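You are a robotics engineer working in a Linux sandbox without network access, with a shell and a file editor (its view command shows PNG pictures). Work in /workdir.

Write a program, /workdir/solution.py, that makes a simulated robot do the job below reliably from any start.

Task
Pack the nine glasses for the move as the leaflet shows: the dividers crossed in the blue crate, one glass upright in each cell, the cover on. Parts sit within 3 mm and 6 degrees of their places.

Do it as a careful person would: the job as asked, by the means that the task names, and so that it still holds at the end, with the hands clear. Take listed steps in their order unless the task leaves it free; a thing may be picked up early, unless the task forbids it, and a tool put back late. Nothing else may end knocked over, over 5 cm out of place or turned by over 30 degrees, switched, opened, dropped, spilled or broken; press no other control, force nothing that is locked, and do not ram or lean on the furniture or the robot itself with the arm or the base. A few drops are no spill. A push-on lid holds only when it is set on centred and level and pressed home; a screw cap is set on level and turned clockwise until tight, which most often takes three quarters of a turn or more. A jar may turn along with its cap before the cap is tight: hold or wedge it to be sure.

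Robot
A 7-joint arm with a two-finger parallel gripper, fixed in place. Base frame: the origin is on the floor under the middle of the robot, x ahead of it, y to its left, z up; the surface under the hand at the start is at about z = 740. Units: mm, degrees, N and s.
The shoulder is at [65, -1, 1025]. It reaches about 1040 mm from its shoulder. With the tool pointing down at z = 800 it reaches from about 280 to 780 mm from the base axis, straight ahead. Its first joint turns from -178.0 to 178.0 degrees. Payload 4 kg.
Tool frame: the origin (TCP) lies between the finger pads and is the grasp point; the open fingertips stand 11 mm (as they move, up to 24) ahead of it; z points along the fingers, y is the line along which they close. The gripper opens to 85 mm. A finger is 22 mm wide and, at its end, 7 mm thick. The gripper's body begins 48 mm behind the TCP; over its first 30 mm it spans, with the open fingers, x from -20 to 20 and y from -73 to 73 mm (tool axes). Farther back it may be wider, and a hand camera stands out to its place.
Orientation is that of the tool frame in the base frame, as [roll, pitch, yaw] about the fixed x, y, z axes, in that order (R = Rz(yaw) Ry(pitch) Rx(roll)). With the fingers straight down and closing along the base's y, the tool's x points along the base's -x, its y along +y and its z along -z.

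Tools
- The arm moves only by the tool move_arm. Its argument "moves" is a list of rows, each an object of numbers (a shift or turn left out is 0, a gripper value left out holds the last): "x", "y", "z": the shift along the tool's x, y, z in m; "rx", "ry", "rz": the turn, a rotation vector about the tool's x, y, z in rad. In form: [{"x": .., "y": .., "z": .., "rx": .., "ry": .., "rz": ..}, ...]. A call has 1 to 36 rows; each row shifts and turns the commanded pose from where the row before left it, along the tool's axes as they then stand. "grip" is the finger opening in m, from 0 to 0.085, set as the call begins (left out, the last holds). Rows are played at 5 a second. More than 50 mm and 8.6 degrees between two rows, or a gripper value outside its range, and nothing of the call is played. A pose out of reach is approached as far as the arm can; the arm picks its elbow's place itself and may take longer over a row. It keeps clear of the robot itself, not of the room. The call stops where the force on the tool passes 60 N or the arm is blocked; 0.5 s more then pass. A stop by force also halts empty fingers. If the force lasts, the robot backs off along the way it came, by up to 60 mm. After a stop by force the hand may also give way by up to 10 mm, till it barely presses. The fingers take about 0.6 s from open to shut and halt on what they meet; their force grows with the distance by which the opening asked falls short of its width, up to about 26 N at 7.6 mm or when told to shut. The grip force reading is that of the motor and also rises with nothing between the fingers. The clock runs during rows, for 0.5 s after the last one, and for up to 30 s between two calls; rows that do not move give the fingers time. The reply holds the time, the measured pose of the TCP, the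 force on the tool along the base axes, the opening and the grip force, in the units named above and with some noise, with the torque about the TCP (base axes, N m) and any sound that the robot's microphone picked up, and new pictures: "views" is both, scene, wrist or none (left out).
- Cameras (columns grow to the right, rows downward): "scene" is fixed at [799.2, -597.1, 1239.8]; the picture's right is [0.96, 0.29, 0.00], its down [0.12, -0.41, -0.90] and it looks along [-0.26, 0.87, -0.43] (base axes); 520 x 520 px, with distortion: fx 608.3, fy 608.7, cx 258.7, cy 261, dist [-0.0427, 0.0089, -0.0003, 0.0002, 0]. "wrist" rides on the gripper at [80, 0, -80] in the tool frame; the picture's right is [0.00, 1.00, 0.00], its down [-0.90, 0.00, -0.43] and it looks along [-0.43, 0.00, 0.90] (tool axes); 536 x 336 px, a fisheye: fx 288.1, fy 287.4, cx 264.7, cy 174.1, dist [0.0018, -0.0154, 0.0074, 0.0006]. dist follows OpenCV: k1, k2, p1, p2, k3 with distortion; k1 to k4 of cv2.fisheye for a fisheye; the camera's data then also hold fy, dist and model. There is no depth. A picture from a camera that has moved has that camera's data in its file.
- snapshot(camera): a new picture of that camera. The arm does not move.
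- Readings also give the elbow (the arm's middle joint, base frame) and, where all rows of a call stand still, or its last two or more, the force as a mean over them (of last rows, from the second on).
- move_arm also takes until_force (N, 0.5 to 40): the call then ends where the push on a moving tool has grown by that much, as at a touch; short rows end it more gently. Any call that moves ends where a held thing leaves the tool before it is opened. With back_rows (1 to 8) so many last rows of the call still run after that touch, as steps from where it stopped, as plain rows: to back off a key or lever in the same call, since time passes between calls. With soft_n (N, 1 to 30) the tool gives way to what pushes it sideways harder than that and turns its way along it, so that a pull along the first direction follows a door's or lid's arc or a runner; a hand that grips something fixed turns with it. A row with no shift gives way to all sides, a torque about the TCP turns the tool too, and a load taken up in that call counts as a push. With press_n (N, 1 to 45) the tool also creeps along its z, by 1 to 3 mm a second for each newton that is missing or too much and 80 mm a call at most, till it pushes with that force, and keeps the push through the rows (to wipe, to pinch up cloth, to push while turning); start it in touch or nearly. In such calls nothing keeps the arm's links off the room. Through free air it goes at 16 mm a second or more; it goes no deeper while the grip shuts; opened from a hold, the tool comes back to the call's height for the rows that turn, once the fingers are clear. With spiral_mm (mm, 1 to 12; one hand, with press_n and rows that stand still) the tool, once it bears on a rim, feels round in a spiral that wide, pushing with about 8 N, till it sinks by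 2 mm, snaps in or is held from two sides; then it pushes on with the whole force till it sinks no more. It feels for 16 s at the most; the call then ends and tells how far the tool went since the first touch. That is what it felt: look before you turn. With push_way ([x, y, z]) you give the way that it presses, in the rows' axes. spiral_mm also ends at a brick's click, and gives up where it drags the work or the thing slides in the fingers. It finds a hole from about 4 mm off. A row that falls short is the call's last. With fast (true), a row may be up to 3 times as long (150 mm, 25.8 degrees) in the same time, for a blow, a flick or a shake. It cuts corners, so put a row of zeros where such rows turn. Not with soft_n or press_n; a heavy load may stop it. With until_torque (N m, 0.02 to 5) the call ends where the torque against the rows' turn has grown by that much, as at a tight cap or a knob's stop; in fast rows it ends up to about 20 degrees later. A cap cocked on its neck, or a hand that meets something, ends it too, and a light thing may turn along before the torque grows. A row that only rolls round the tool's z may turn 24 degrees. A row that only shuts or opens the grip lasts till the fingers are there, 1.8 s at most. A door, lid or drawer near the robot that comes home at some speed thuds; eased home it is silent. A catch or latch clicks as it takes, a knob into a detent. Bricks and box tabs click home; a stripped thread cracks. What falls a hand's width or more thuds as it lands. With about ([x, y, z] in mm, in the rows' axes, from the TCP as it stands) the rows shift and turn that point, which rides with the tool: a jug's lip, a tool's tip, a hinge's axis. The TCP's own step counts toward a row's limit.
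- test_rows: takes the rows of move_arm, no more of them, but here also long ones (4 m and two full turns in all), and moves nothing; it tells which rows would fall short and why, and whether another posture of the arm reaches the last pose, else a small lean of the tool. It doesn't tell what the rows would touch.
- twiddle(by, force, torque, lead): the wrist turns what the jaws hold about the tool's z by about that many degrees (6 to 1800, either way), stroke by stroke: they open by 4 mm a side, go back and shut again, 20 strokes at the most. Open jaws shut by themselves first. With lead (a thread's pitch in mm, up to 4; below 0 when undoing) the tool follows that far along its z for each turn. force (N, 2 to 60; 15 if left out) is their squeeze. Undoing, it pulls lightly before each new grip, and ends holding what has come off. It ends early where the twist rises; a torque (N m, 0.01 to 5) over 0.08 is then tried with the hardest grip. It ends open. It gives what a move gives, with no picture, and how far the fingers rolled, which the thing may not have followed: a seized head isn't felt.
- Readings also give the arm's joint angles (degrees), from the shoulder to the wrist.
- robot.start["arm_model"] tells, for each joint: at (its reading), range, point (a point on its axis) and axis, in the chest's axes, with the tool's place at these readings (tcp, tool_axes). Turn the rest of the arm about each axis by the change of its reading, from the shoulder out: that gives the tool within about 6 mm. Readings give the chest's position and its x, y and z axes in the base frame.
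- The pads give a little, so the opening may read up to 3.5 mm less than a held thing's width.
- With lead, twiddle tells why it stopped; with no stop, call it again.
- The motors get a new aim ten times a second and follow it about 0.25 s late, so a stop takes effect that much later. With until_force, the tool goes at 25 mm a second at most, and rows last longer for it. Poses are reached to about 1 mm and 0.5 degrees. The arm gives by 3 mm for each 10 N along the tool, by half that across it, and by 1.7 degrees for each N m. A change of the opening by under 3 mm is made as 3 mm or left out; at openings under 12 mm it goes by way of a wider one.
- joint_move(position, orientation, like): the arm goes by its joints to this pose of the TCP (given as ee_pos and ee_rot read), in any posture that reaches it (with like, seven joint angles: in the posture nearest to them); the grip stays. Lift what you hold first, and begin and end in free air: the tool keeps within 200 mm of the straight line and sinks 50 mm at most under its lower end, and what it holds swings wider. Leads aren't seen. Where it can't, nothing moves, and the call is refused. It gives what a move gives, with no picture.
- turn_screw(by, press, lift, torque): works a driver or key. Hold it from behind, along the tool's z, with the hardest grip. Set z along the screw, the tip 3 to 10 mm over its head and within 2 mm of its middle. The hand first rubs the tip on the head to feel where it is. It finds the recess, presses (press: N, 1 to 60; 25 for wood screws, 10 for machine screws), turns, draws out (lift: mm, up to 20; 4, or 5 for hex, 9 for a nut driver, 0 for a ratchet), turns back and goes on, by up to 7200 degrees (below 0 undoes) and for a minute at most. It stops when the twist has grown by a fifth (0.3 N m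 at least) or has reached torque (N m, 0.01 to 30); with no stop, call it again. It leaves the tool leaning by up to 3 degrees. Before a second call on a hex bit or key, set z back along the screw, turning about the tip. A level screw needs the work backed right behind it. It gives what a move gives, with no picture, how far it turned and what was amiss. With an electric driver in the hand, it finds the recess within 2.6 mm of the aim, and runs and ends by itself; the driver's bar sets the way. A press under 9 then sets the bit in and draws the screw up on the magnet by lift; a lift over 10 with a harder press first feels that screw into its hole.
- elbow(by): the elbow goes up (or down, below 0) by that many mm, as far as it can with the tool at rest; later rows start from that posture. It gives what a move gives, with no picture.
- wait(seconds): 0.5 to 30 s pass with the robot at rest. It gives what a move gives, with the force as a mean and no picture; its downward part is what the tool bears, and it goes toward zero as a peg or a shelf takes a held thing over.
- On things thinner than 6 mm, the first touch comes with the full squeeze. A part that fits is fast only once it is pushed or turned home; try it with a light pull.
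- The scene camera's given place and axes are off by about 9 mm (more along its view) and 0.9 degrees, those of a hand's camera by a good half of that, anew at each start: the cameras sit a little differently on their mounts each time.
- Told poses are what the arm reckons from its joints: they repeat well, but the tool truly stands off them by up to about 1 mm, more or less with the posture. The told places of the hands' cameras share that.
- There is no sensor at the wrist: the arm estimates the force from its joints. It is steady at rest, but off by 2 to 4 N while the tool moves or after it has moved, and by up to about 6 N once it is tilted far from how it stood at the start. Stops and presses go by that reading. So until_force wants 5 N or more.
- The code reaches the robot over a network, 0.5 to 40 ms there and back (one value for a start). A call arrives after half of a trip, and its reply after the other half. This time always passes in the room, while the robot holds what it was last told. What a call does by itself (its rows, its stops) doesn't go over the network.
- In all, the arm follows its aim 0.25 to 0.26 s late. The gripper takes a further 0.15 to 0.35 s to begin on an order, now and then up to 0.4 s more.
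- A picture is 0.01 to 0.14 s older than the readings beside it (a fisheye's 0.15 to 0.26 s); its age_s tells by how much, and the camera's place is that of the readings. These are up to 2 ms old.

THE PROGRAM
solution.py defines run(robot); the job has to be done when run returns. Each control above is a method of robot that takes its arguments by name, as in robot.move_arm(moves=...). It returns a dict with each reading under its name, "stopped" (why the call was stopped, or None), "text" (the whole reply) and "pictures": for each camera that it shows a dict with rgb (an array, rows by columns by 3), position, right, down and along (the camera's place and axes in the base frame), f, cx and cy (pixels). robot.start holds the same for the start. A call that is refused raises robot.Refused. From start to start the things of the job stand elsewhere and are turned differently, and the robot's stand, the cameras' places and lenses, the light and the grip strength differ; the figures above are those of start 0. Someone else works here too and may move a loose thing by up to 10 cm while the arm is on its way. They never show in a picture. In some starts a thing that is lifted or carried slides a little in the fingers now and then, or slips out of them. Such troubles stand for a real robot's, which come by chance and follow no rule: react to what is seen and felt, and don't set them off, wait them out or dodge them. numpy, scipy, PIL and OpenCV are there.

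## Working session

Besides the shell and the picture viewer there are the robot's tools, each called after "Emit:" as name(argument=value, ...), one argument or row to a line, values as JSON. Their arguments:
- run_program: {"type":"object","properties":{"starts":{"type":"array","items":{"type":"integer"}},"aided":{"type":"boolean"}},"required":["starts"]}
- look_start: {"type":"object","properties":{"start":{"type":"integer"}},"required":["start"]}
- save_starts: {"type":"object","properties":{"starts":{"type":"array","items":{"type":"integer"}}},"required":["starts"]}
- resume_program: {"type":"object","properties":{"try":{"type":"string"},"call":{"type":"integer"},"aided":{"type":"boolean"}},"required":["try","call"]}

Start 0 reads:
time_s: 0.0
ee_pos: [132.5, 429.7, 1051.0]
ee_rot: [180.0, 0.0, 180.0]
wrist_force: [0.0, 0.0, 0.0]
wrist_torque: [0.0, 0.0, 0.0]
opening: 85.2
grip_force: 0.1
joint angles: [79.2, 17.8, -1.5, 84.2, 0.5, 78.0, 99.3]
elbow: [89.0, 125.0, 1426.1]
chest position: [0.0, 0.1, 1024.7]
chest axes: [[1.0, 0.0, 0.0], [0.0, 1.0, 0.0], [0.0, 0.0, 1.0]]
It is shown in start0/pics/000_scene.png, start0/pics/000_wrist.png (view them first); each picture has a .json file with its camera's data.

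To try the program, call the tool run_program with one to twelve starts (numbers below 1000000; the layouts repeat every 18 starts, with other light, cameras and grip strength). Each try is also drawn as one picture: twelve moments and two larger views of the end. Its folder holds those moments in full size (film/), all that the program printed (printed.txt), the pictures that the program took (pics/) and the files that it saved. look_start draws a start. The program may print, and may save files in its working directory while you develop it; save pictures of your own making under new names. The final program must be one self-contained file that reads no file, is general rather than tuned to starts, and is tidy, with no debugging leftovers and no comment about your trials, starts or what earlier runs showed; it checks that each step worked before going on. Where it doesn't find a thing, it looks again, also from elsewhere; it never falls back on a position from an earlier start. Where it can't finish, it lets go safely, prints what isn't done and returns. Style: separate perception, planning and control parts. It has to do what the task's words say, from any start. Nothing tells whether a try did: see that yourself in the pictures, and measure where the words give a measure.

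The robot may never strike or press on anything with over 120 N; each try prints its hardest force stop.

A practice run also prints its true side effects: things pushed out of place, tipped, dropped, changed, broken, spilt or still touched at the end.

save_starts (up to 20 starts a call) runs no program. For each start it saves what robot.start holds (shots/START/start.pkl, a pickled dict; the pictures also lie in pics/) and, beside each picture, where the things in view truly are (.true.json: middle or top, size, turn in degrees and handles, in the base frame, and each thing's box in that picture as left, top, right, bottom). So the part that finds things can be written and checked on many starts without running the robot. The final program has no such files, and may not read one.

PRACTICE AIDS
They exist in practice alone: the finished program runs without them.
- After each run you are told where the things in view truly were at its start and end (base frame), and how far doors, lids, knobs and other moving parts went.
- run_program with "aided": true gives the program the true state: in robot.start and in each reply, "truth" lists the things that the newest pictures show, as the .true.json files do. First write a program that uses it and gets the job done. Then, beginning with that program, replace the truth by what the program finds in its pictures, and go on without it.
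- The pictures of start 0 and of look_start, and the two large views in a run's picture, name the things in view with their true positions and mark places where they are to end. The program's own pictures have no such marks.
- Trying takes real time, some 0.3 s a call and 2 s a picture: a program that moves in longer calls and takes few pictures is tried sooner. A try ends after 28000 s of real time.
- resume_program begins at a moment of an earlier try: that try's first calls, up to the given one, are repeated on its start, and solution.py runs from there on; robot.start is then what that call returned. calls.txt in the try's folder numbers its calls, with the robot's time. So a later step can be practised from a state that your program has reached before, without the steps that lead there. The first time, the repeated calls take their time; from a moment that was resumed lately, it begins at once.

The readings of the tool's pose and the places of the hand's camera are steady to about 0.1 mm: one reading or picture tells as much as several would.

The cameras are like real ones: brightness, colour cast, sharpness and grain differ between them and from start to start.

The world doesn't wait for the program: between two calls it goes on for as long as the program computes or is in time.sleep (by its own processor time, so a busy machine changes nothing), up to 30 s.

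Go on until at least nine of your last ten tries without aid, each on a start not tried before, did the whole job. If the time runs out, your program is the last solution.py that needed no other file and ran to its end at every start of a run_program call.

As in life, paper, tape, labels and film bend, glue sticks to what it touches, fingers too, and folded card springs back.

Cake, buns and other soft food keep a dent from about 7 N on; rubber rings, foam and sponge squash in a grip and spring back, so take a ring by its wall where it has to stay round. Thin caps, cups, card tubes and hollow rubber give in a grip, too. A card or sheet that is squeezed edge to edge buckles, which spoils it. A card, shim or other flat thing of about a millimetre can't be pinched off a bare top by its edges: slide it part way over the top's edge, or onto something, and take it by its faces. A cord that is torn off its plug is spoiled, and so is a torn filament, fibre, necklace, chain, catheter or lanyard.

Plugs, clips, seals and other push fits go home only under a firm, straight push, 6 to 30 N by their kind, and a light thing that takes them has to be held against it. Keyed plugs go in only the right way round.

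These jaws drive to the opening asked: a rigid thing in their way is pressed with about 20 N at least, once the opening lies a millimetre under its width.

```bash
cd /workdir; ls -laR . | head -50; cat start0/pics/*.json; nproc; free -g; python -V
```

```text
.:
total 16
drwxr-xr-x  4 agent agent 4096 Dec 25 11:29 .
drwxr-xr-x 22 root  root  4096 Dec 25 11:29 ..
drwxr-xr-x  2 agent agent 4096 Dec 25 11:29 pics
drwxr-xr-x  3 agent agent 4096 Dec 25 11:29 start0

./pics:
total 8
drwxr-xr-x 2 agent agent 4096 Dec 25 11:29 .
drwxr-xr-x 4 agent agent 4096 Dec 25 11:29 ..

./start0:
total 12
drwxr-xr-x 3 agent agent 4096 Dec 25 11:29 .
drwxr-xr-x 4 agent agent 4096 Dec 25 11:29 ..
drwxr-xr-x 2 agent agent 4096 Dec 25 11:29 pics

./start0/pics:
total 700
drwxr-xr-x 2 agent agent   4096 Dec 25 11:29 .
drwxr-xr-x 3 agent agent   4096 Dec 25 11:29 ..
-rw-r--r-- 1 agent agent    275 Jan  1  1970 000_scene.json
-rw-r--r-- 1 agent agent 425270 Jan  1  1970 000_scene.png
-rw-r--r-- 1 agent agent    267 Jan  1  1970 000_wrist.json
-rw-r--r-- 1 agent agent 271015 Jan  1  1970 000_wrist.png
{"position": [799.2, -597.1, 1239.8], "right": [0.9573, 0.2891, 0.0], "down": [0.1233, -0.4083, -0.9045], "along": [-0.2615, 0.8658, -0.4266], "f": 608.3, "cx": 258.7, "cy": 261.0, "fy": 608.7, "dist": [-0.0427, 0.0089, -0.0003, 0.0002, 0], "model": "radial", "age_s": 0.028}{"position": [53.0, 429.7, 1129.2], "right": [0.001, 1.0, 0.0002], "down": [0.9025, -0.001, 0.4306], "along": [0.4306, -0.0002, -0.9025], "f": 288.1, "cx": 264.7, "cy": 174.1, "fy": 287.4, "dist": [0.0018, -0.0154, 0.0074, 0.0006], "model": "fisheye", "age_s": 0.218}2
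               total        used        free      shared  buff/cache   available
Mem:               3           0           3           0           0           3
Swap:              0           0           0
Python 3.13.15
```

View /workdir/start0/pics/000_scene.png

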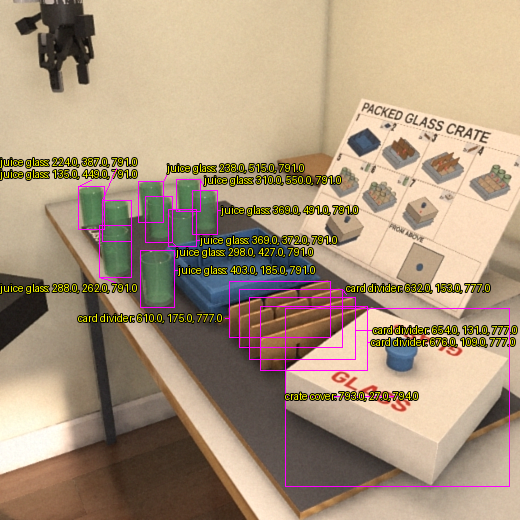

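View /workdir/start0/pics/000_wrist.png

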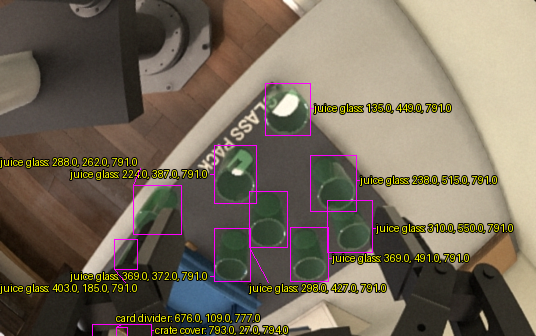

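Emit:
save_starts(
  starts=[0,1,2,3,4,5,6,7,8,9,10,11,12,13,14,15,16,17],
)

```text
shots/0: start.pkl, pics/000_scene.true.json, pics/000_wrist.true.json
shots/1: start.pkl, pics/000_scene.true.json, pics/000_wrist.true.json
shots/2: start.pkl, pics/000_scene.true.json, pics/000_wrist.true.json
shots/3: start.pkl, pics/000_scene.true.json, pics/000_wrist.true.json
shots/4: start.pkl, pics/000_scene.true.json, pics/000_wrist.true.json
shots/5: start.pkl, pics/000_scene.true.json, pics/000_wrist.true.json
shots/6: start.pkl, pics/000_scene.true.json, pics/000_wrist.true.json
shots/7: start.pkl, pics/000_scene.true.json, pics/000_wrist.true.json
shots/8: start.pkl, pics/000_scene.true.json, pics/000_wrist.true.json
shots/9: start.pkl, pics/000_scene.true.json, pics/000_wrist.true.json
shots/10: start.pkl, pics/000_scene.true.json, pics/000_wrist.true.json
shots/11: start.pkl, pics/000_scene.true.json, pics/000_wrist.true.json
shots/12: start.pkl, pics/000_scene.true.json, pics/000_wrist.true.json
shots/13: start.pkl, pics/000_scene.true.json, pics/000_wrist.true.json
shots/14: start.pkl, pics/000_scene.true.json, pics/000_wrist.true.json
shots/15: start.pkl, pics/000_scene.true.json, pics/000_wrist.true.json
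shots/16: start.pkl, pics/000_scene.true.json, pics/000_wrist.true.json
shots/17: start.pkl, pics/000_scene.true.json, pics/000_wrist.true.json
```

Emit:
look_start(
  start=1,
)

```text
time_s: 0.0
ee_pos: [354.8, 282.0, 1098.2]
ee_rot: [180.0, 0.0, 180.0]
wrist_force: [0.0, 0.0, 0.0]
wrist_torque: [0.0, 0.0, 0.0]
opening: 85.3
grip_force: 0.1
joint angles: [38.7, 13.3, -6.3, 81.7, 1.4, 85.1, 135.1]
elbow: [137.9, 56.0, 1434.0]
chest position: [0.1, -0.1, 1024.8]
chest axes: [[1.0, 0.0002, 0.0], [-0.0002, 1.0, 0.0], [0.0, 0.0, 1.0]]
pictures: runs/002_start1/pics/000_scene.png, runs/002_start1/pics/000_wrist.png
```

```bash
cd /workdir; cat shots/0/pics/000_scene.true.json; echo; ls shots/0/pics; python -c "
import pickle
d=pickle.load(open('shots/0/start.pkl','rb'))
for k,v in d.items():
    if k=='pictures':
        for c,p in v.items(): print(c,{a:(b if a!='rgb' else b.shape) for a,b in p.items()})
    else: print(k,v)
"; pip list 2>/dev/null; which gcc g++ cc
```

```text
{"time_s": 0.0, "things": [{"name": "card divider", "centre": [610.0, 175.0, 777.0], "size": [174.0, 4.0, 50.0], "yaw": 45.0, "tilt": 0, "foot_top_z": [752.0, 802.0], "box": [229, 281, 330, 337]}, {"name": "card divider", "centre": [632.0, 153.0, 777.0], "size": [174.0, 4.0, 50.0], "yaw": 45.0, "tilt": 0, "foot_top_z": [752.0, 802.0], "box": [239, 289, 342, 347]}, {"name": "card divider", "centre": [654.0, 131.0, 777.0], "size": [174.0, 4.0, 50.0], "yaw": 45.0, "tilt": 180, "foot_top_z": [752.0, 802.0], "box": [249, 297, 355, 359]}, {"name": "card divider", "centre": [676.0, 109.0, 777.0], "size": [174.0, 4.0, 50.0], "yaw": 45.0, "tilt": 180, "foot_top_z": [752.0, 802.0], "box": [260, 306, 367, 370]}, {"name": "juice glass", "centre": [135.0, 449.0, 791.0], "size": [50.0, 50.0, 78.0], "yaw": 47.0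, "tilt": 0, "foot_top_z": [752.0, 830.0], "box": [78, 186, 104, 229]}, {"name": "juice glass", "centre": [238.0, 515.0, 791.0], "size": [50.0, 50.0, 78.0], "yaw": -9.0, "tilt": 0, "foot_top_z": [752.0, 830.0], "box": [138, 181, 163, 222]}, {"name": "juice glass", "centre": [310.0, 550.0, 791.0], "size": [50.0, 50.0, 78.0], "yaw": -45.0, "tilt": 0, "foot_top_z": [752.0, 830.0], "box": [176, 179, 200, 211]}, {"name": "juice glass", "centre": [224.0, 387.0, 791.0], "size": [50.0, 50.0, 78.0], "yaw": -91.0, "tilt": 0, "foot_top_z": [752.0, 830.0], "box": [102, 200, 131, 241]}, {"name": "juice glass", "centre": [298.0, 427.0, 791.0], "size": [50.0, 50.0, 78.0], "yaw": 50.0, "tilt": 0, "foot_top_z": [752.0, 830.0], "box": [145, 196, 172, 242]}, {"name": "juice glass", "centre": [369.0, 491.0, 791.0], "size": [50.0, 50.0, 78.0], "yaw": -45.0, "tilt": 0, "foot_top_z": [752.0, 830.0], "box": [192, 190, 217, 234]}, {"name": "juice glass", "centre": [288.0, 262.0, 791.0], "size": [50.0, 50.0, 78.0], "yaw": 9.0, "tilt": 0, "foot_top_z": [752.0, 830.0], "box": [99, 225, 131, 277]}, {"name": "juice glass", "centre": [369.0, 372.0, 791.0], "size": [50.0, 50.0, 78.0], "yaw": -45.0, "tilt": 0, "foot_top_z": [752.0, 830.0], "box": [168, 209, 196, 246]}, {"name": "juice glass", "centre": [403.0, 185.0, 791.0], "size": [50.0, 50.0, 78.0], "yaw": 45.0, "tilt": 0, "foot_top_z": [752.0, 830.0], "box": [140, 250, 174, 307]}, {"name": "crate cover", "centre": [793.0, 27.0, 794.0], "size": [194.0, 194.0, 84.0], "yaw": -24.0, "tilt": 0, "foot_top_z": [752.0, 836.0], "box": [285, 308, 509, 486]}]}
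000_scene.json
000_scene.png
000_scene.true.json
000_wrist.json
000_wrist.png
000_wrist.true.json
stopped None
text time_s: 0.0
ee_pos: [132.5, 429.7, 1051.0]
ee_rot: [180.0, 0.0, 180.0]
wrist_force: [0.0, 0.0, 0.0]
wrist_torque: [0.0, 0.0, 0.0]
opening: 85.2
grip_force: 0.1
joint angles: [79.2, 17.8, -1.5, 84.2, 0.5, 78.0, 99.3]
elbow: [89.0, 125.0, 1426.1]
chest position: [0.0, 0.1, 1024.7]
chest axes: [[1.0, 0.0, 0.0], [0.0, 1.0, 0.0], [0.0, 0.0, 1.0]]
time_s 0.0
ee_pos [132.5, 429.7, 1051.0]
ee_rot [180.0, 0.0, 180.0]
wrist_force [0.0, 0.0, 0.0]
wrist_torque [0.0, 0.0, 0.0]
opening 85.2
grip_force 0.1
joint angles [79.2, 17.8, -1.5, 84.2, 0.5, 78.0, 99.3]
elbow [89.0, 125.0, 1426.1]
chest position [0.0, 0.1, 1024.7]
chest axes [[1.0, 0.0, 0.0], [0.0, 1.0, 0.0], [0.0, 0.0, 1.0]]
scene {'position': array([ 799.2, -597.1, 1239.8]), 'right': array([0.9573, 0.2891, 0.    ]), 'down': array([ 0.1233, -0.4083, -0.9045]), 'along': array([-0.2615,  0.8658, -0.4266]), 'f': 608.3, 'cx': 258.7, 'cy': 261.0, 'fy': 608.7, 'dist': array([-0.0427,  0.0089, -0.0003,  0.0002,  0.    ]), 'model': 'radial', 'age_s': 0.028, 'rgb': (520, 520, 3)}
wrist {'position': array([  53. ,  429.7, 1129.2]), 'right': array([1.e-03, 1.e+00, 2.e-04]), 'down': array([ 0.9025, -0.001 ,  0.4306]), 'along': array([ 4.306e-01, -2.000e-04, -9.025e-01]), 'f': 288.1, 'cx': 264.7, 'cy': 174.1, 'fy': 287.4, 'dist': array([ 0.0018, -0.0154,  0.0074,  0.0006]), 'model': 'fisheye', 'age_s': 0.218, 'rgb': (336, 536, 3)}
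arm_model {'at': [79.17, 17.76, -1.52, 84.19, 0.49, 78.02, 99.25], 'range': [[-175.0, 175.0], [-126.0, 126.0], [-175.0, 175.0], [2.0, 145.0], [-175.0, 175.0], [-117.0, 117.0], [-175.0, 175.0]], 'point': [[60.0, 0.0, -128.4], [65.3, -1.0, 0.0], [83.6, 60.8, 200.4], [89.4, 124.9, 400.8], [116.0, 327.2, 357.7], [132.5, 429.5, 335.7], [132.4, 429.6, 168.3]], 'axis': [[0.0, 0.0, 1.0], [-0.9822, 0.1879, 0.0], [-0.0573, -0.2996, -0.9524], [-0.9866, 0.163, 0.0081], [-0.1578, -0.9655, 0.207], [-0.9869, 0.1612, -0.0003], [-0.0004, -0.0006, 1.0]], 'slides': [False, False, False, False, False, False, False], 'tcp': [132.5, 429.7, 26.2], 'tool_axes': [[-1.0, 0.0005, -0.0004], [0.0005, 1.0, 0.0006], [0.0004, 0.0006, -1.0]]}which: no gcc in (/usr/local/sbin:/usr/local/bin:/usr/sbin:/usr/bin:/sbin:/bin)
which: no g++ in (/usr/local/sbin:/usr/local/bin:/usr/sbin:/usr/bin:/sbin:/bin)
which: no cc in (/usr/local/sbin:/usr/local/bin:/usr/sbin:/usr/bin:/sbin:/bin)
```

```bash
cd /workdir; mkdir -p v; python -c "
import cv2,numpy as np
im=cv2.imread('shots/0/pics/000_scene.png')
cv2.imwrite('v/a.png',cv2.resize(im[80:330,290:520],None,fx=4.5,fy=4.5,interpolation=cv2.INTER_CUBIC))
ims=[cv2.imread(f'shots/{i}/pics/000_scene.png') for i in range(18)]
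for k in range(2):
    cv2.imwrite(f'v/s{k}.png',np.vstack([np.hstack(ims[k*9+r*3:k*9+r*3+3]) for r in range(3)]))
"
```

```text
(no output)
```

View /workdir/v/a.png

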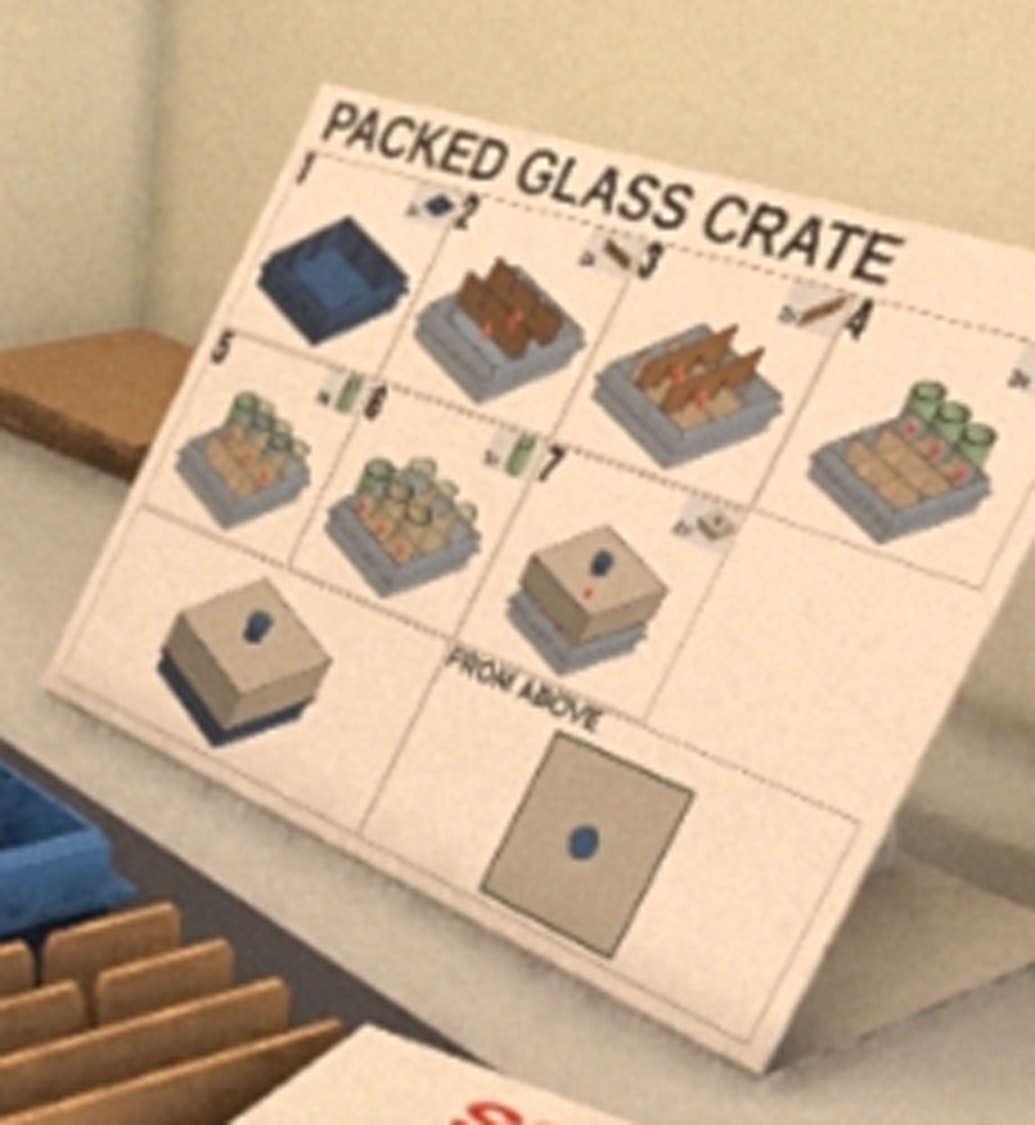

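View /workdir/v/s0.png

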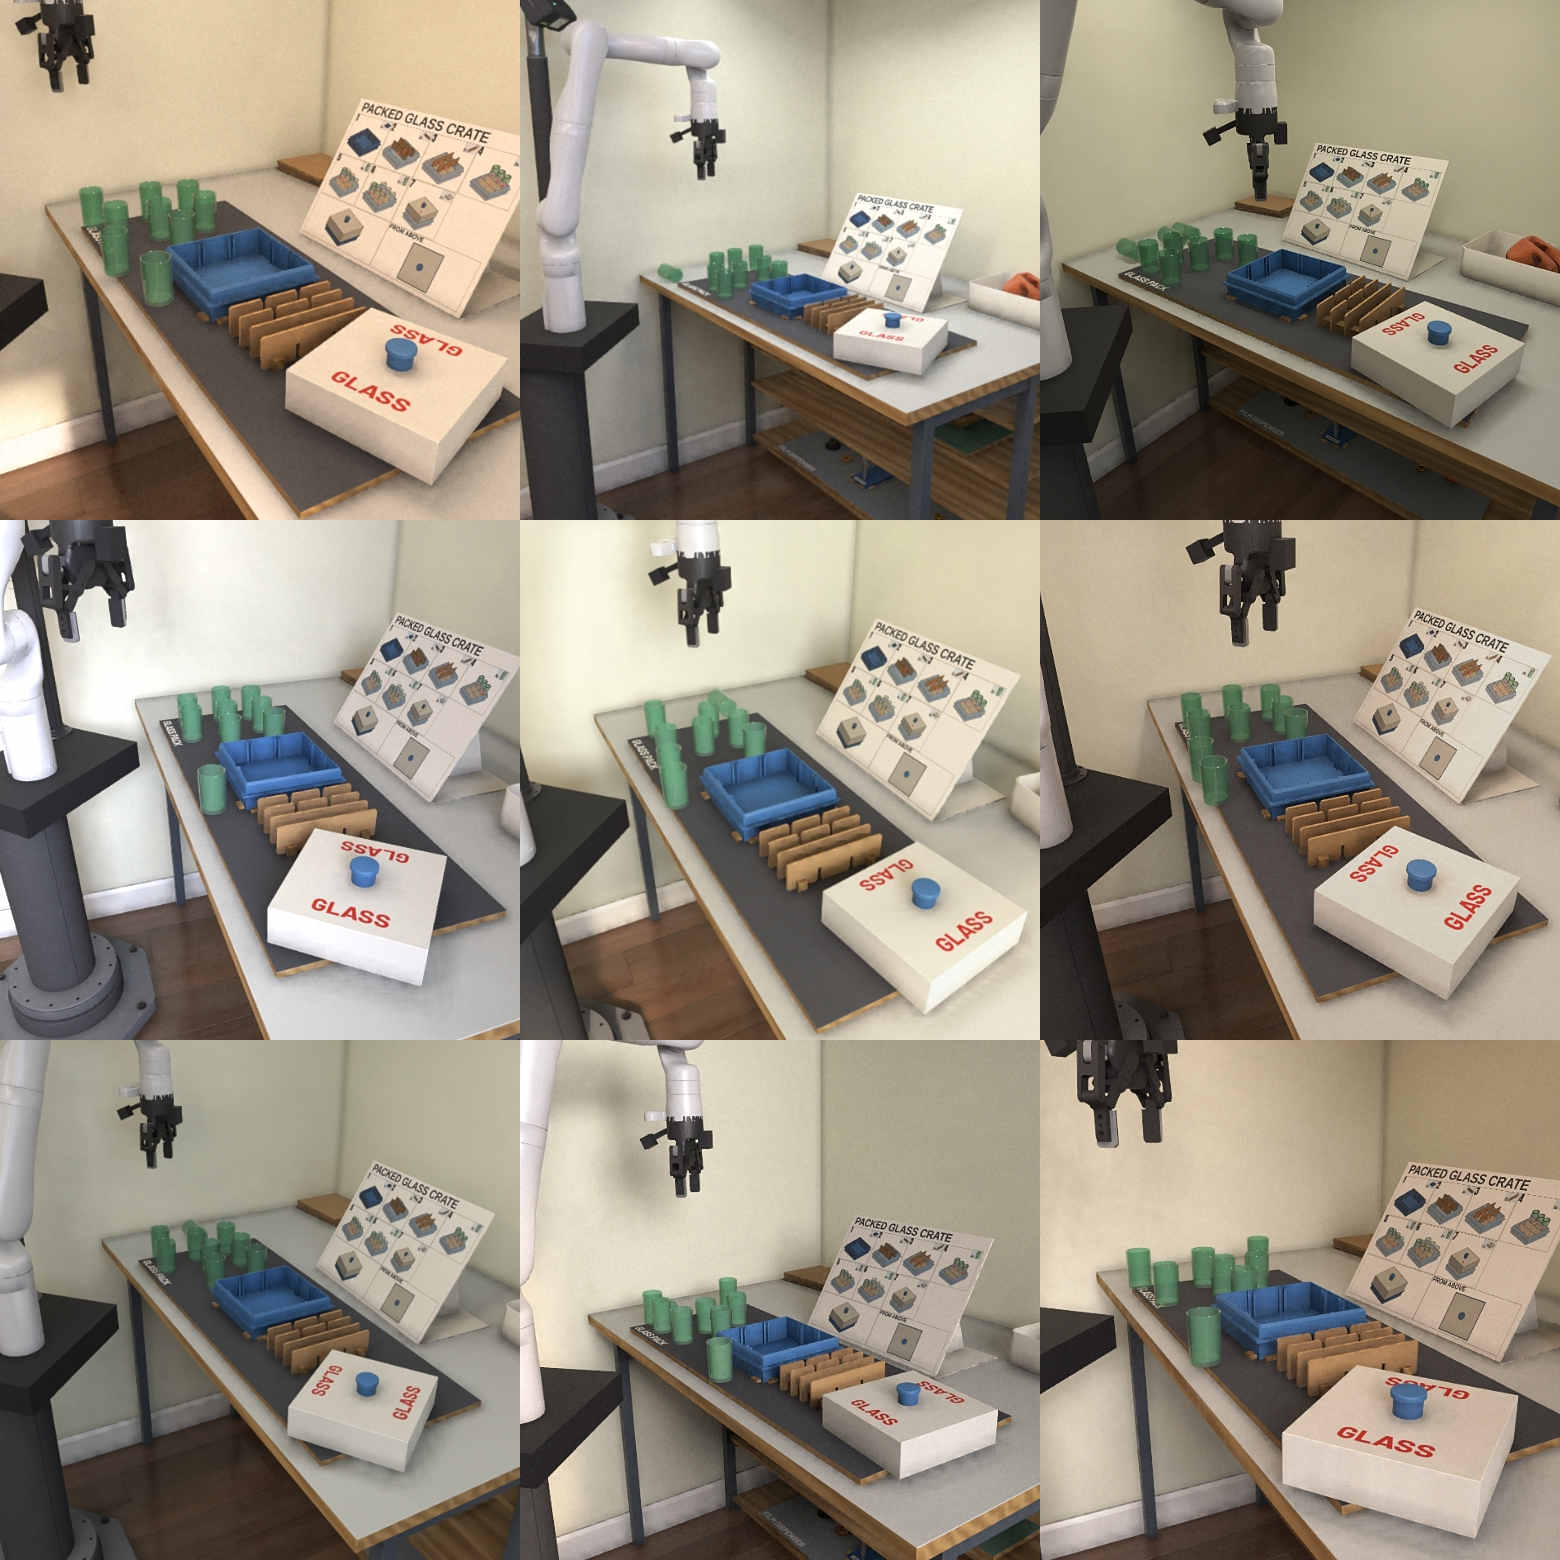

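```bash
cd /workdir; python -c "
import json,pickle
for i in range(18):
    d=pickle.load(open(f'shots/{i}/start.pkl','rb'))
    print('---',i,d['ee_pos'],d['ee_rot'],d['scene']['position'] if 'scene' in d else '', d['arm_model']['point'][1])
    seen=[]
    for c in ['scene','wrist']:
        for t in json.load(open(f'shots/{i}/pics/000_{c}.true.json'))['things']:
            k=(t['name'],t['centre'])
            if k in seen: continue
            seen.append(k)
            print('  ',t['name'][:7],t['centre'],t['yaw'],t['tilt'],t['foot_top_z'], {a:b for a,b in t.items() if a not in('name','centre','yaw','tilt','foot_top_z','box','size')} or '', t['size'] if t['size'] not in ([174,4,50],[50,50,78],[194,194,84]) else '')
"
```

```text
--- 0 [132.5, 429.7, 1051.0] [180.0, 0.0, 180.0]  [65.3, -1.0, 0.0]
   card di [610.0, 175.0, 777.0] 45.0 0 [752.0, 802.0]  
   card di [632.0, 153.0, 777.0] 45.0 0 [752.0, 802.0]  
   card di [654.0, 131.0, 777.0] 45.0 180 [752.0, 802.0]  
   card di [676.0, 109.0, 777.0] 45.0 180 [752.0, 802.0]  
   juice g [135.0, 449.0, 791.0] 47.0 0 [752.0, 830.0]  
   juice g [238.0, 515.0, 791.0] -9.0 0 [752.0, 830.0]  
   juice g [310.0, 550.0, 791.0] -45.0 0 [752.0, 830.0]  
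   juice g [224.0, 387.0, 791.0] -91.0 0 [752.0, 830.0]  
   juice g [298.0, 427.0, 791.0] 50.0 0 [752.0, 830.0]  
   juice g [369.0, 491.0, 791.0] -45.0 0 [752.0, 830.0]  
   juice g [288.0, 262.0, 791.0] 9.0 0 [752.0, 830.0]  
   juice g [369.0, 372.0, 791.0] -45.0 0 [752.0, 830.0]  
   juice g [403.0, 185.0, 791.0] 45.0 0 [752.0, 830.0]  
   crate c [793.0, 27.0, 794.0] -24.0 0 [752.0, 836.0]  
--- 1 [354.8, 282.0, 1098.2] [180.0, 0.0, 180.0]  [63.4, -4.2, 0.0]
   card di [716.0, 139.0, 777.0] 45.0 0 [752.0, 802.0]  
   card di [738.0, 118.0, 777.0] 45.0 0 [752.0, 802.0]  
   card di [760.0, 96.0, 777.0] 45.0 180 [752.0, 802.0]  
   card di [782.0, 74.0, 777.0] 45.0 180 [752.0, 802.0]  
   juice g [363.0, 541.0, 791.0] -128.0 0 [752.0, 830.0]  
   juice g [321.0, 478.0, 791.0] -119.0 0 [752.0, 830.0]  
   juice g [419.0, 599.0, 791.0] 59.0 0 [752.0, 830.0]  
   juice g [356.0, 337.0, 791.0] -45.0 0 [752.0, 830.0]  
   juice g [419.0, 379.0, 791.0] 140.0 0 [752.0, 830.0]  
   juice g [475.0, 455.0, 791.0] -45.0 0 [752.0, 830.0]  
   juice g [172.0, 464.0, 764.0] -131.0 89 [729.0, 800.0]  
   juice g [400.0, 276.0, 791.0] -9.0 0 [752.0, 830.0]  
   juice g [534.0, 396.0, 791.0] -45.0 0 [752.0, 830.0]  
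   crate c [870.0, -63.0, 794.0] 161.0 0 [752.0, 836.0]  
   glass c [615.0, 241.0, 779.0] -45.0 0 [752.0, 807.0]  [200.0, 200.0, 55.0]
--- 2 [454.0, 144.1, 1003.3] [-180.0, 0.1, -180.0]  [58.8, -5.2, 0.0]
   card di [610.0, 104.0, 777.0] 45.0 0 [752.0, 802.0]  
   card di [632.0, 82.0, 777.0] 45.0 0 [752.0, 802.0]  
   card di [654.0, 60.0, 777.0] 45.0 180 [752.0, 802.0]  
   card di [676.0, 38.0, 777.0] 45.0 180 [752.0, 802.0]  
   juice g [191.0, 361.0, 791.0] -45.0 0 [752.0, 830.0]  
   juice g [243.0, 405.0, 791.0] -32.0 0 [752.0, 830.0]  
   juice g [254.0, 613.0, 764.0] -137.0 89 [728.0, 800.0]  
   juice g [248.0, 288.0, 791.0] 132.0 0 [752.0, 830.0]  
   juice g [310.0, 361.0, 791.0] -45.0 0 [752.0, 830.0]  
   juice g [369.0, 420.0, 791.0] -45.0 0 [752.0, 830.0]  
   juice g [217.0, 574.0, 764.0] 37.0 89 [736.0, 793.0]  
   juice g [122.0, 491.0, 764.0] 40.0 89 [730.0, 798.0]  
   juice g [428.0, 361.0, 791.0] -45.0 0 [752.0, 830.0]  
   crate c [718.0, -117.0, 794.0] -147.0 0 [752.0, 836.0]  
   glass c [509.0, 205.0, 779.0] -45.0 0 [752.0, 807.0]  [200.0, 200.0, 55.0]
   black w [534.0, 180.0, 754.0] -45.0 0 [740.0, 768.0]  [860.0, 340.0, 28.0]
--- 3 [431.8, -158.3, 1110.9] [-179.9, 0.1, 180.0]  [60.0, -5.4, 0.0]
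   card di [646.0, 69.0, 777.0] 45.0 0 [752.0, 802.0]  
   card di [667.0, 47.0, 777.0] 45.0 0 [752.0, 802.0]  
   card di [689.0, 25.0, 777.0] 45.0 180 [752.0, 802.0]  
   card di [711.0, 3.0, 777.0] 45.0 180 [752.0, 802.0]  
   juice g [238.0, 323.0, 791.0] -152.0 0 [752.0, 830.0]  
   juice g [282.0, 407.0, 791.0] -135.0 0 [752.0, 830.0]  
   juice g [345.0, 444.0, 791.0] -45.0 0 [752.0, 830.0]  
   juice g [286.0, 266.0, 791.0] -45.0 0 [752.0, 830.0]  
   juice g [345.0, 325.0, 791.0] -45.0 0 [752.0, 830.0]  
   juice g [404.0, 385.0, 791.0] -45.0 0 [752.0, 830.0]  
   juice g [489.0, 18.0, 791.0] 60.0 0 [752.0, 830.0]  
   juice g [396.0, 250.0, 791.0] 143.0 0 [752.0, 830.0]  
   juice g [464.0, 325.0, 791.0] -45.0 0 [752.0, 830.0]  
   crate c [811.0, -135.0, 794.0] -176.0 0 [752.0, 836.0]  
--- 4 [287.7, 358.5, 1042.6] [180.0, 0.0, -180.0]  [64.5, -3.0, 0.0]
   card di [539.0, 175.0, 777.0] 45.0 0 [752.0, 802.0]  
   card di [561.0, 153.0, 777.0] 45.0 0 [752.0, 802.0]  
   card di [583.0, 131.0, 777.0] 45.0 180 [752.0, 802.0]  
   card di [605.0, 109.0, 777.0] 45.0 180 [752.0, 802.0]  
   juice g [95.0, 480.0, 791.0] -55.0 0 [752.0, 830.0]  
   juice g [216.0, 513.0, 791.0] -31.0 0 [752.0, 830.0]  
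   juice g [181.0, 678.0, 764.0] 41.0 89 [735.0, 794.0]  
   juice g [180.0, 372.0, 791.0] -45.0 0 [752.0, 830.0]  
   juice g [239.0, 431.0, 791.0] -45.0 0 [752.0, 830.0]  
   juice g [298.0, 491.0, 791.0] -45.0 0 [752.0, 830.0]  
   juice g [230.0, 287.0, 791.0] -102.0 0 [752.0, 830.0]  
   juice g [274.0, 220.0, 791.0] -133.0 0 [752.0, 830.0]  
   juice g [358.0, 431.0, 791.0] -45.0 0 [752.0, 830.0]  
   crate c [745.0, 20.0, 794.0] 54.0 0 [752.0, 836.0]  
   glass c [438.0, 276.0, 779.0] -45.0 0 [752.0, 807.0]  [200.0, 200.0, 55.0]
   black w [463.0, 251.0, 754.0] -45.0 0 [740.0, 768.0]  [860.0, 340.0, 28.0]
--- 5 [402.6, 144.2, 1084.4] [-180.0, 0.0, 180.0]  [58.2, -5.1, 0.0]
   card di [504.0, 210.0, 777.0] 45.0 0 [752.0, 802.0]  
   card di [526.0, 188.0, 777.0] 45.0 0 [752.0, 802.0]  
   card di [548.0, 166.0, 777.0] 45.0 180 [752.0, 802.0]  
   card di [570.0, 144.0, 777.0] 45.0 180 [752.0, 802.0]  
   juice g [62.0, 464.0, 791.0] 146.0 0 [752.0, 830.0]  
   juice g [122.0, 548.0, 791.0] -128.0 0 [752.0, 830.0]  
   juice g [204.0, 586.0, 791.0] -45.0 0 [752.0, 830.0]  
   juice g [134.0, 382.0, 791.0] -55.0 0 [752.0, 830.0]  
   juice g [195.0, 448.0, 791.0] -81.0 0 [752.0, 830.0]  
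   juice g [263.0, 526.0, 791.0] -45.0 0 [752.0, 830.0]  
   juice g [215.0, 262.0, 791.0] 92.0 0 [752.0, 830.0]  
   juice g [281.0, 199.0, 791.0] -134.0 0 [752.0, 830.0]  
   juice g [322.0, 467.0, 791.0] -45.0 0 [752.0, 830.0]  
   crate c [684.0, 36.0, 794.0] 73.0 0 [752.0, 836.0]  
   glass c [403.0, 311.0, 779.0] -45.0 0 [752.0, 807.0]  [200.0, 200.0, 55.0]
   black w [428.0, 286.0, 754.0] -45.0 0 [740.0, 768.0]  [860.0, 340.0, 28.0]
--- 6 [199.0, 414.5, 1030.4] [180.0, 0.0, 180.0]  [65.1, -1.8, 0.0]
   card di [610.0, 175.0, 777.0] 45.0 0 [752.0, 802.0]  
   card di [632.0, 153.0, 777.0] 45.0 0 [752.0, 802.0]  
   card di [654.0, 131.0, 777.0] 45.0 180 [752.0, 802.0]  
   card di [676.0, 109.0, 777.0] 45.0 180 [752.0, 802.0]  
   juice g [158.0, 474.0, 791.0] 165.0 0 [752.0, 830.0]  
   juice g [250.0, 491.0, 791.0] -45.0 0 [752.0, 830.0]  
   juice g [310.0, 550.0, 791.0] -45.0 0 [752.0, 830.0]  
   juice g [209.0, 397.0, 791.0] 170.0 0 [752.0, 830.0]  
   juice g [310.0, 431.0, 791.0] -45.0 0 [752.0, 830.0]  
   juice g [369.0, 491.0, 791.0] -45.0 0 [752.0, 830.0]  
   juice g [355.0, 347.0, 791.0] -100.0 0 [752.0, 830.0]  
   juice g [191.0, 629.0, 764.0] -141.0 89 [732.0, 796.0]  
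   juice g [428.0, 431.0, 791.0] -45.0 0 [752.0, 830.0]  
   crate c [764.0, -48.0, 794.0] 80.0 0 [752.0, 836.0]  
   glass c [509.0, 276.0, 779.0] -45.0 0 [752.0, 807.0]  [200.0, 200.0, 55.0]
--- 7 [281.6, 363.5, 1101.3] [-180.0, 0.0, -180.0]  [64.6, -2.8, 0.0]
   card di [575.0, 210.0, 777.0] 45.0 0 [752.0, 802.0]  
   card di [597.0, 188.0, 777.0] 45.0 0 [752.0, 802.0]  
   card di [619.0, 166.0, 777.0] 45.0 180 [752.0, 802.0]  
   card di [641.0, 144.0, 777.0] 45.0 180 [752.0, 802.0]  
   juice g [167.0, 452.0, 791.0] -126.0 0 [752.0, 830.0]  
   juice g [122.0, 514.0, 791.0] 62.0 0 [752.0, 830.0]  
   juice g [276.0, 663.0, 791.0] -57.0 0 [752.0, 830.0]  
   juice g [242.0, 386.0, 791.0] -35.0 0 [752.0, 830.0]  
   juice g [274.0, 467.0, 791.0] -45.0 0 [752.0, 830.0]  
   juice g [334.0, 526.0, 791.0] -45.0 0 [752.0, 830.0]  
   juice g [386.0, 188.0, 791.0] -60.0 0 [752.0, 830.0]  
   juice g [108.0, 618.0, 764.0] -136.0 89 [735.0, 794.0]  
   juice g [328.0, 407.0, 791.0] -146.0 0 [752.0, 830.0]  
   crate c [745.0, 7.0, 794.0] -49.0 0 [752.0, 836.0]  
   glass c [474.0, 311.0, 779.0] -45.0 0 [752.0, 807.0]  [200.0, 200.0, 55.0]
   black w [498.0, 286.0, 754.0] -45.0 0 [740.0, 768.0]  [860.0, 340.0, 28.0]
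--- 8 [442.3, -126.2, 1087.1] [180.0, 0.0, -180.0]  [60.0, -5.4, 0.0]
   card di [610.0, 104.0, 777.0] 45.0 0 [752.0, 802.0]  
   card di [632.0, 82.0, 777.0] 45.0 0 [752.0, 802.0]  
   card di [654.0, 60.0, 777.0] 45.0 180 [752.0, 802.0]  
   card di [676.0, 38.0, 777.0] 45.0 180 [752.0, 802.0]  
   juice g [127.0, 371.0, 791.0] 126.0 0 [752.0, 830.0]  
   juice g [250.0, 420.0, 791.0] -45.0 0 [752.0, 830.0]  
   juice g [315.0, 563.0, 791.0] 35.0 0 [752.0, 830.0]  
   juice g [239.0, 283.0, 791.0] -117.0 0 [752.0, 830.0]  
   juice g [317.0, 372.0, 791.0] 56.0 0 [752.0, 830.0]  
   juice g [369.0, 420.0, 791.0] -45.0 0 [752.0, 830.0]  
   juice g [391.0, 301.0, 791.0] 43.0 0 [752.0, 830.0]  
   juice g [436.0, 42.0, 791.0] 3.0 0 [752.0, 830.0]  
   crate c [762.0, -145.0, 794.0] -9.0 0 [752.0, 836.0]  
--- 9 [524.6, -141.7, 1006.8] [-180.0, 0.0, -180.0]  [60.8, -5.3, 0.0]
   card di [646.0, 69.0, 777.0] 45.0 0 [752.0, 802.0]  
   card di [667.0, 47.0, 777.0] 45.0 0 [752.0, 802.0]  
   card di [689.0, 25.0, 777.0] 45.0 180 [752.0, 802.0]  
   card di [711.0, 3.0, 777.0] 45.0 180 [752.0, 802.0]  
   juice g [223.0, 296.0, 791.0] 74.0 0 [752.0, 830.0]  
   juice g [286.0, 385.0, 791.0] -45.0 0 [752.0, 830.0]  
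   juice g [345.0, 444.0, 791.0] -45.0 0 [752.0, 830.0]  
   juice g [299.0, 233.0, 791.0] 95.0 0 [752.0, 830.0]  
   juice g [380.0, 304.0, 791.0] 156.0 0 [752.0, 830.0]  
   juice g [404.0, 385.0, 791.0] -45.0 0 [752.0, 830.0]  
   juice g [128.0, 433.0, 764.0] 12.0 89 [738.0, 791.0]  
   juice g [361.0, 131.0, 791.0] -70.0 0 [752.0, 830.0]  
   juice g [609.0, 303.0, 791.0] 139.0 0 [752.0, 830.0]  
   crate c [836.0, -82.0, 794.0] 123.0 0 [752.0, 836.0]  
   black w [569.0, 145.0, 754.0] -45.0 0 [740.0, 768.0]  [860.0, 340.0, 28.0]
   glass c [544.0, 170.0, 779.0] -45.0 0 [752.0, 807.0]  [200.0, 200.0, 55.0]
--- 10 [378.7, 204.5, 1105.8] [180.0, 0.0, 180.0]  [60.9, -5.3, 0.0]
   card di [610.0, 104.0, 777.0] 45.0 0 [752.0, 802.0]  
   card di [632.0, 82.0, 777.0] 45.0 0 [752.0, 802.0]  
   card di [654.0, 60.0, 777.0] 45.0 180 [752.0, 802.0]  
   card di [676.0, 38.0, 777.0] 45.0 180 [752.0, 802.0]  
   juice g [180.0, 376.0, 791.0] 49.0 0 [752.0, 830.0]  
   juice g [224.0, 438.0, 791.0] 3.0 0 [752.0, 830.0]  
   juice g [310.0, 479.0, 791.0] -45.0 0 [752.0, 830.0]  
   juice g [250.0, 301.0, 791.0] -45.0 0 [752.0, 830.0]  
   juice g [310.0, 361.0, 791.0] -45.0 0 [752.0, 830.0]  
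   juice g [369.0, 420.0, 791.0] -45.0 0 [752.0, 830.0]  
   juice g [282.0, 213.0, 791.0] -22.0 0 [752.0, 830.0]  
   juice g [369.0, 301.0, 791.0] -45.0 0 [752.0, 830.0]  
   juice g [429.0, 361.0, 791.0] -45.0 0 [752.0, 830.0]  
   crate c [776.0, -73.0, 794.0] 63.0 0 [752.0, 836.0]  
   glass c [509.0, 205.0, 779.0] -45.0 0 [752.0, 807.0]  [200.0, 200.0, 55.0]
   black w [534.0, 180.0, 754.0] -45.0 0 [740.0, 768.0]  [860.0, 340.0, 28.0]
--- 11 [377.2, 197.5, 1104.0] [179.9, 0.0, 180.0]  [60.0, -5.4, 0.0]
   card di [681.0, 175.0, 777.0] 45.0 0 [752.0, 802.0]  
   card di [703.0, 153.0, 777.0] 45.0 0 [752.0, 802.0]  
   card di [725.0, 131.0, 777.0] 45.0 180 [752.0, 802.0]  
   card di [747.0, 109.0, 777.0] 45.0 180 [752.0, 802.0]  
   juice g [250.0, 409.0, 791.0] 51.0 0 [752.0, 830.0]  
   juice g [326.0, 508.0, 791.0] 122.0 0 [752.0, 830.0]  
   juice g [380.0, 550.0, 791.0] -45.0 0 [752.0, 830.0]  
   juice g [321.0, 372.0, 791.0] -45.0 0 [752.0, 830.0]  
   juice g [380.0, 431.0, 791.0] -45.0 0 [752.0, 830.0]  
   juice g [440.0, 491.0, 791.0] -45.0 0 [752.0, 830.0]  
   juice g [164.0, 528.0, 764.0] -128.0 89 [735.0, 794.0]  
   juice g [516.0, 105.0, 791.0] 116.0 0 [752.0, 830.0]  
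   juice g [295.0, 586.0, 779.0] 145.0 0 [740.0, 818.0]  
   crate c [837.0, -42.0, 794.0] -144.0 0 [752.0, 836.0]  
   glass c [580.0, 276.0, 779.0] -45.0 0 [752.0, 807.0]  [200.0, 200.0, 55.0]
   black w [605.0, 251.0, 754.0] -45.0 0 [740.0, 768.0]  [860.0, 340.0, 28.0]
--- 12 [446.7, -109.1, 1048.8] [-180.0, 0.0, -180.0]  [60.7, -5.3, 0.0]
   card di [646.0, 69.0, 777.0] 45.0 0 [752.0, 802.0]  
   card di [667.0, 47.0, 777.0] 45.0 0 [752.0, 802.0]  
   card di [689.0, 25.0, 777.0] 45.0 180 [752.0, 802.0]  
   card di [711.0, 3.0, 777.0] 45.0 180 [752.0, 802.0]  
   juice g [226.0, 325.0, 791.0] -45.0 0 [752.0, 830.0]  
   juice g [298.0, 357.0, 791.0] 134.0 0 [752.0, 830.0]  
   juice g [345.0, 444.0, 791.0] -45.0 0 [752.0, 830.0]  
   juice g [286.0, 266.0, 791.0] -45.0 0 [752.0, 830.0]  
   juice g [366.0, 311.0, 791.0] 91.0 0 [752.0, 830.0]  
   juice g [404.0, 385.0, 791.0] -45.0 0 [752.0, 830.0]  
   juice g [496.0, 15.0, 791.0] -140.0 0 [752.0, 830.0]  
   juice g [352.0, 161.0, 791.0] -137.0 0 [752.0, 830.0]  
   juice g [157.0, 462.0, 764.0] -168.0 89 [738.0, 791.0]  
   crate c [873.0, -108.0, 794.0] 48.0 0 [752.0, 836.0]  
   glass c [544.0, 170.0, 779.0] -45.0 0 [752.0, 807.0]  [200.0, 200.0, 55.0]
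   black w [569.0, 145.0, 754.0] -45.0 0 [740.0, 768.0]  [860.0, 340.0, 28.0]
--- 13 [291.5, 356.2, 1100.2] [179.8, 0.1, -179.9]  [64.5, -2.9, 0.0]
   card di [610.0, 245.0, 777.0] 45.0 0 [752.0, 802.0]  
   card di [632.0, 224.0, 777.0] 45.0 0 [752.0, 802.0]  
   card di [654.0, 202.0, 777.0] 45.0 180 [752.0, 802.0]  
   card di [676.0, 180.0, 777.0] 45.0 180 [752.0, 802.0]  
   juice g [155.0, 546.0, 791.0] -89.0 0 [752.0, 830.0]  
   juice g [251.0, 390.0, 791.0] -118.0 0 [752.0, 830.0]  
   juice g [290.0, 674.0, 791.0] -50.0 0 [752.0, 830.0]  
   juice g [216.0, 474.0, 791.0] -116.0 0 [752.0, 830.0]  
   juice g [310.0, 502.0, 791.0] -45.0 0 [752.0, 830.0]  
   juice g [369.0, 562.0, 791.0] -45.0 0 [752.0, 830.0]  
   juice g [431.0, 216.0, 791.0] -101.0 0 [752.0, 830.0]  
   juice g [369.0, 443.0, 791.0] -45.0 0 [752.0, 830.0]  
   juice g [428.0, 502.0, 791.0] -45.0 0 [752.0, 830.0]  
   crate c [778.0, 31.0, 794.0] -62.0 0 [752.0, 836.0]  
   glass c [509.0, 347.0, 779.0] -45.0 0 [752.0, 807.0]  [200.0, 200.0, 55.0]
   black w [534.0, 322.0, 754.0] -45.0 0 [740.0, 768.0]  [860.0, 340.0, 28.0]
--- 14 [454.8, 69.2, 1045.9] [-179.9, 0.1, -179.9]  [57.0, -4.5, 0.0]
   card di [716.0, 139.0, 777.0] 45.0 0 [752.0, 802.0]  
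   card di [738.0, 118.0, 777.0] 45.0 0 [752.0, 802.0]  
   card di [760.0, 96.0, 777.0] 45.0 180 [752.0, 802.0]  
   card di [782.0, 74.0, 777.0] 45.0 180 [752.0, 802.0]  
   juice g [458.0, 375.0, 791.0] 153.0 0 [752.0, 830.0]  
   juice g [329.0, 490.0, 791.0] -39.0 0 [752.0, 830.0]  
   juice g [416.0, 515.0, 791.0] -45.0 0 [752.0, 830.0]  
   juice g [356.0, 337.0, 791.0] -45.0 0 [752.0, 830.0]  
   juice g [378.0, 425.0, 791.0] 180.0 0 [752.0, 830.0]  
   juice g [475.0, 455.0, 791.0] -45.0 0 [752.0, 830.0]  
   juice g [561.0, 77.0, 791.0] -37.0 0 [752.0, 830.0]  
   juice g [488.0, 150.0, 791.0] -128.0 0 [752.0, 830.0]  
   juice g [193.0, 478.0, 764.0] -136.0 89 [734.0, 795.0]  
   crate c [861.0, -65.0, 794.0] -168.0 0 [752.0, 836.0]  
   glass c [615.0, 241.0, 779.0] -45.0 0 [752.0, 807.0]  [200.0, 200.0, 55.0]
   black w [640.0, 216.0, 754.0] -45.0 0 [740.0, 768.0]  [860.0, 340.0, 28.0]
--- 15 [224.5, 401.3, 1069.0] [180.0, 0.0, 180.0]  [64.9, -2.1, 0.0]
   card di [575.0, 139.0, 777.0] 45.0 0 [752.0, 802.0]  
   card di [597.0, 117.0, 777.0] 45.0 0 [752.0, 802.0]  
   card di [619.0, 96.0, 777.0] 45.0 180 [752.0, 802.0]  
   card di [641.0, 74.0, 777.0] 45.0 180 [752.0, 802.0]  
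   juice g [134.0, 397.0, 791.0] -15.0 0 [752.0, 830.0]  
   juice g [215.0, 455.0, 791.0] -45.0 0 [752.0, 830.0]  
   juice g [274.0, 515.0, 791.0] -45.0 0 [752.0, 830.0]  
   juice g [197.0, 299.0, 791.0] 93.0 0 [752.0, 830.0]  
   juice g [274.0, 396.0, 791.0] -45.0 0 [752.0, 830.0]  
   juice g [334.0, 455.0, 791.0] -45.0 0 [752.0, 830.0]  
   juice g [421.0, 67.0, 791.0] -39.0 0 [752.0, 830.0]  
   juice g [300.0, 315.0, 791.0] 53.0 0 [752.0, 830.0]  
   juice g [393.0, 396.0, 791.0] -45.0 0 [752.0, 830.0]  
   crate c [759.0, -10.0, 794.0] 128.0 0 [752.0, 836.0]  
   glass c [474.0, 241.0, 779.0] -45.0 0 [752.0, 807.0]  [200.0, 200.0, 55.0]
--- 16 [538.4, -73.4, 1034.1] [-180.0, -0.1, -179.9]  [61.6, -5.1, 0.0]
   card di [575.0, 139.0, 777.0] 45.0 0 [752.0, 802.0]  
   card di [597.0, 117.0, 777.0] 45.0 0 [752.0, 802.0]  
   card di [619.0, 96.0, 777.0] 45.0 180 [752.0, 802.0]  
   card di [641.0, 74.0, 777.0] 45.0 180 [752.0, 802.0]  
   juice g [132.0, 443.0, 791.0] -126.0 0 [752.0, 830.0]  
   juice g [229.0, 479.0, 791.0] -59.0 0 [752.0, 830.0]  
   juice g [212.0, 359.0, 791.0] -157.0 0 [752.0, 830.0]  
   juice g [274.0, 396.0, 791.0] -45.0 0 [752.0, 830.0]  
   juice g [334.0, 455.0, 791.0] -45.0 0 [752.0, 830.0]  
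   juice g [241.0, 243.0, 791.0] -111.0 0 [752.0, 830.0]  
   juice g [414.0, 63.0, 791.0] 111.0 0 [752.0, 830.0]  
   juice g [393.0, 396.0, 791.0] -45.0 0 [752.0, 830.0]  
   crate c [798.0, -32.0, 794.0] -79.0 0 [752.0, 836.0]  
   black w [498.0, 216.0, 754.0] -45.0 0 [740.0, 768.0]  [860.0, 340.0, 28.0]
   glass c [474.0, 241.0, 779.0] -45.0 0 [752.0, 807.0]  [200.0, 200.0, 55.0]
--- 17 [419.4, 205.8, 1109.6] [180.0, 0.0, -180.0]  [61.0, -5.3, 0.0]
   card di [504.0, 210.0, 777.0] 45.0 0 [752.0, 802.0]  
   card di [526.0, 188.0, 777.0] 45.0 0 [752.0, 802.0]  
   card di [548.0, 166.0, 777.0] 45.0 180 [752.0, 802.0]  
   card di [570.0, 144.0, 777.0] 45.0 180 [752.0, 802.0]  
   juice g [85.0, 467.0, 791.0] -45.0 0 [752.0, 830.0]  
   juice g [119.0, 566.0, 791.0] -53.0 0 [752.0, 830.0]  
   juice g [161.0, 627.0, 791.0] -113.0 0 [752.0, 830.0]  
   juice g [119.0, 390.0, 791.0] -22.0 0 [752.0, 830.0]  
   juice g [204.0, 467.0, 791.0] -45.0 0 [752.0, 830.0]  
   juice g [263.0, 526.0, 791.0] -45.0 0 [752.0, 830.0]  
   juice g [204.0, 348.0, 791.0] -45.0 0 [752.0, 830.0]  
   juice g [263.0, 407.0, 791.0] -45.0 0 [752.0, 830.0]  
   juice g [313.0, 180.0, 791.0] -82.0 0 [752.0, 830.0]  
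   crate c [680.0, -33.0, 794.0] -171.0 0 [752.0, 836.0]  
   glass c [403.0, 311.0, 779.0] -45.0 0 [752.0, 807.0]  [200.0, 200.0, 55.0]
   black w [428.0, 286.0, 754.0] -45.0 0 [740.0, 768.0]  [860.0, 340.0, 28.0]
```

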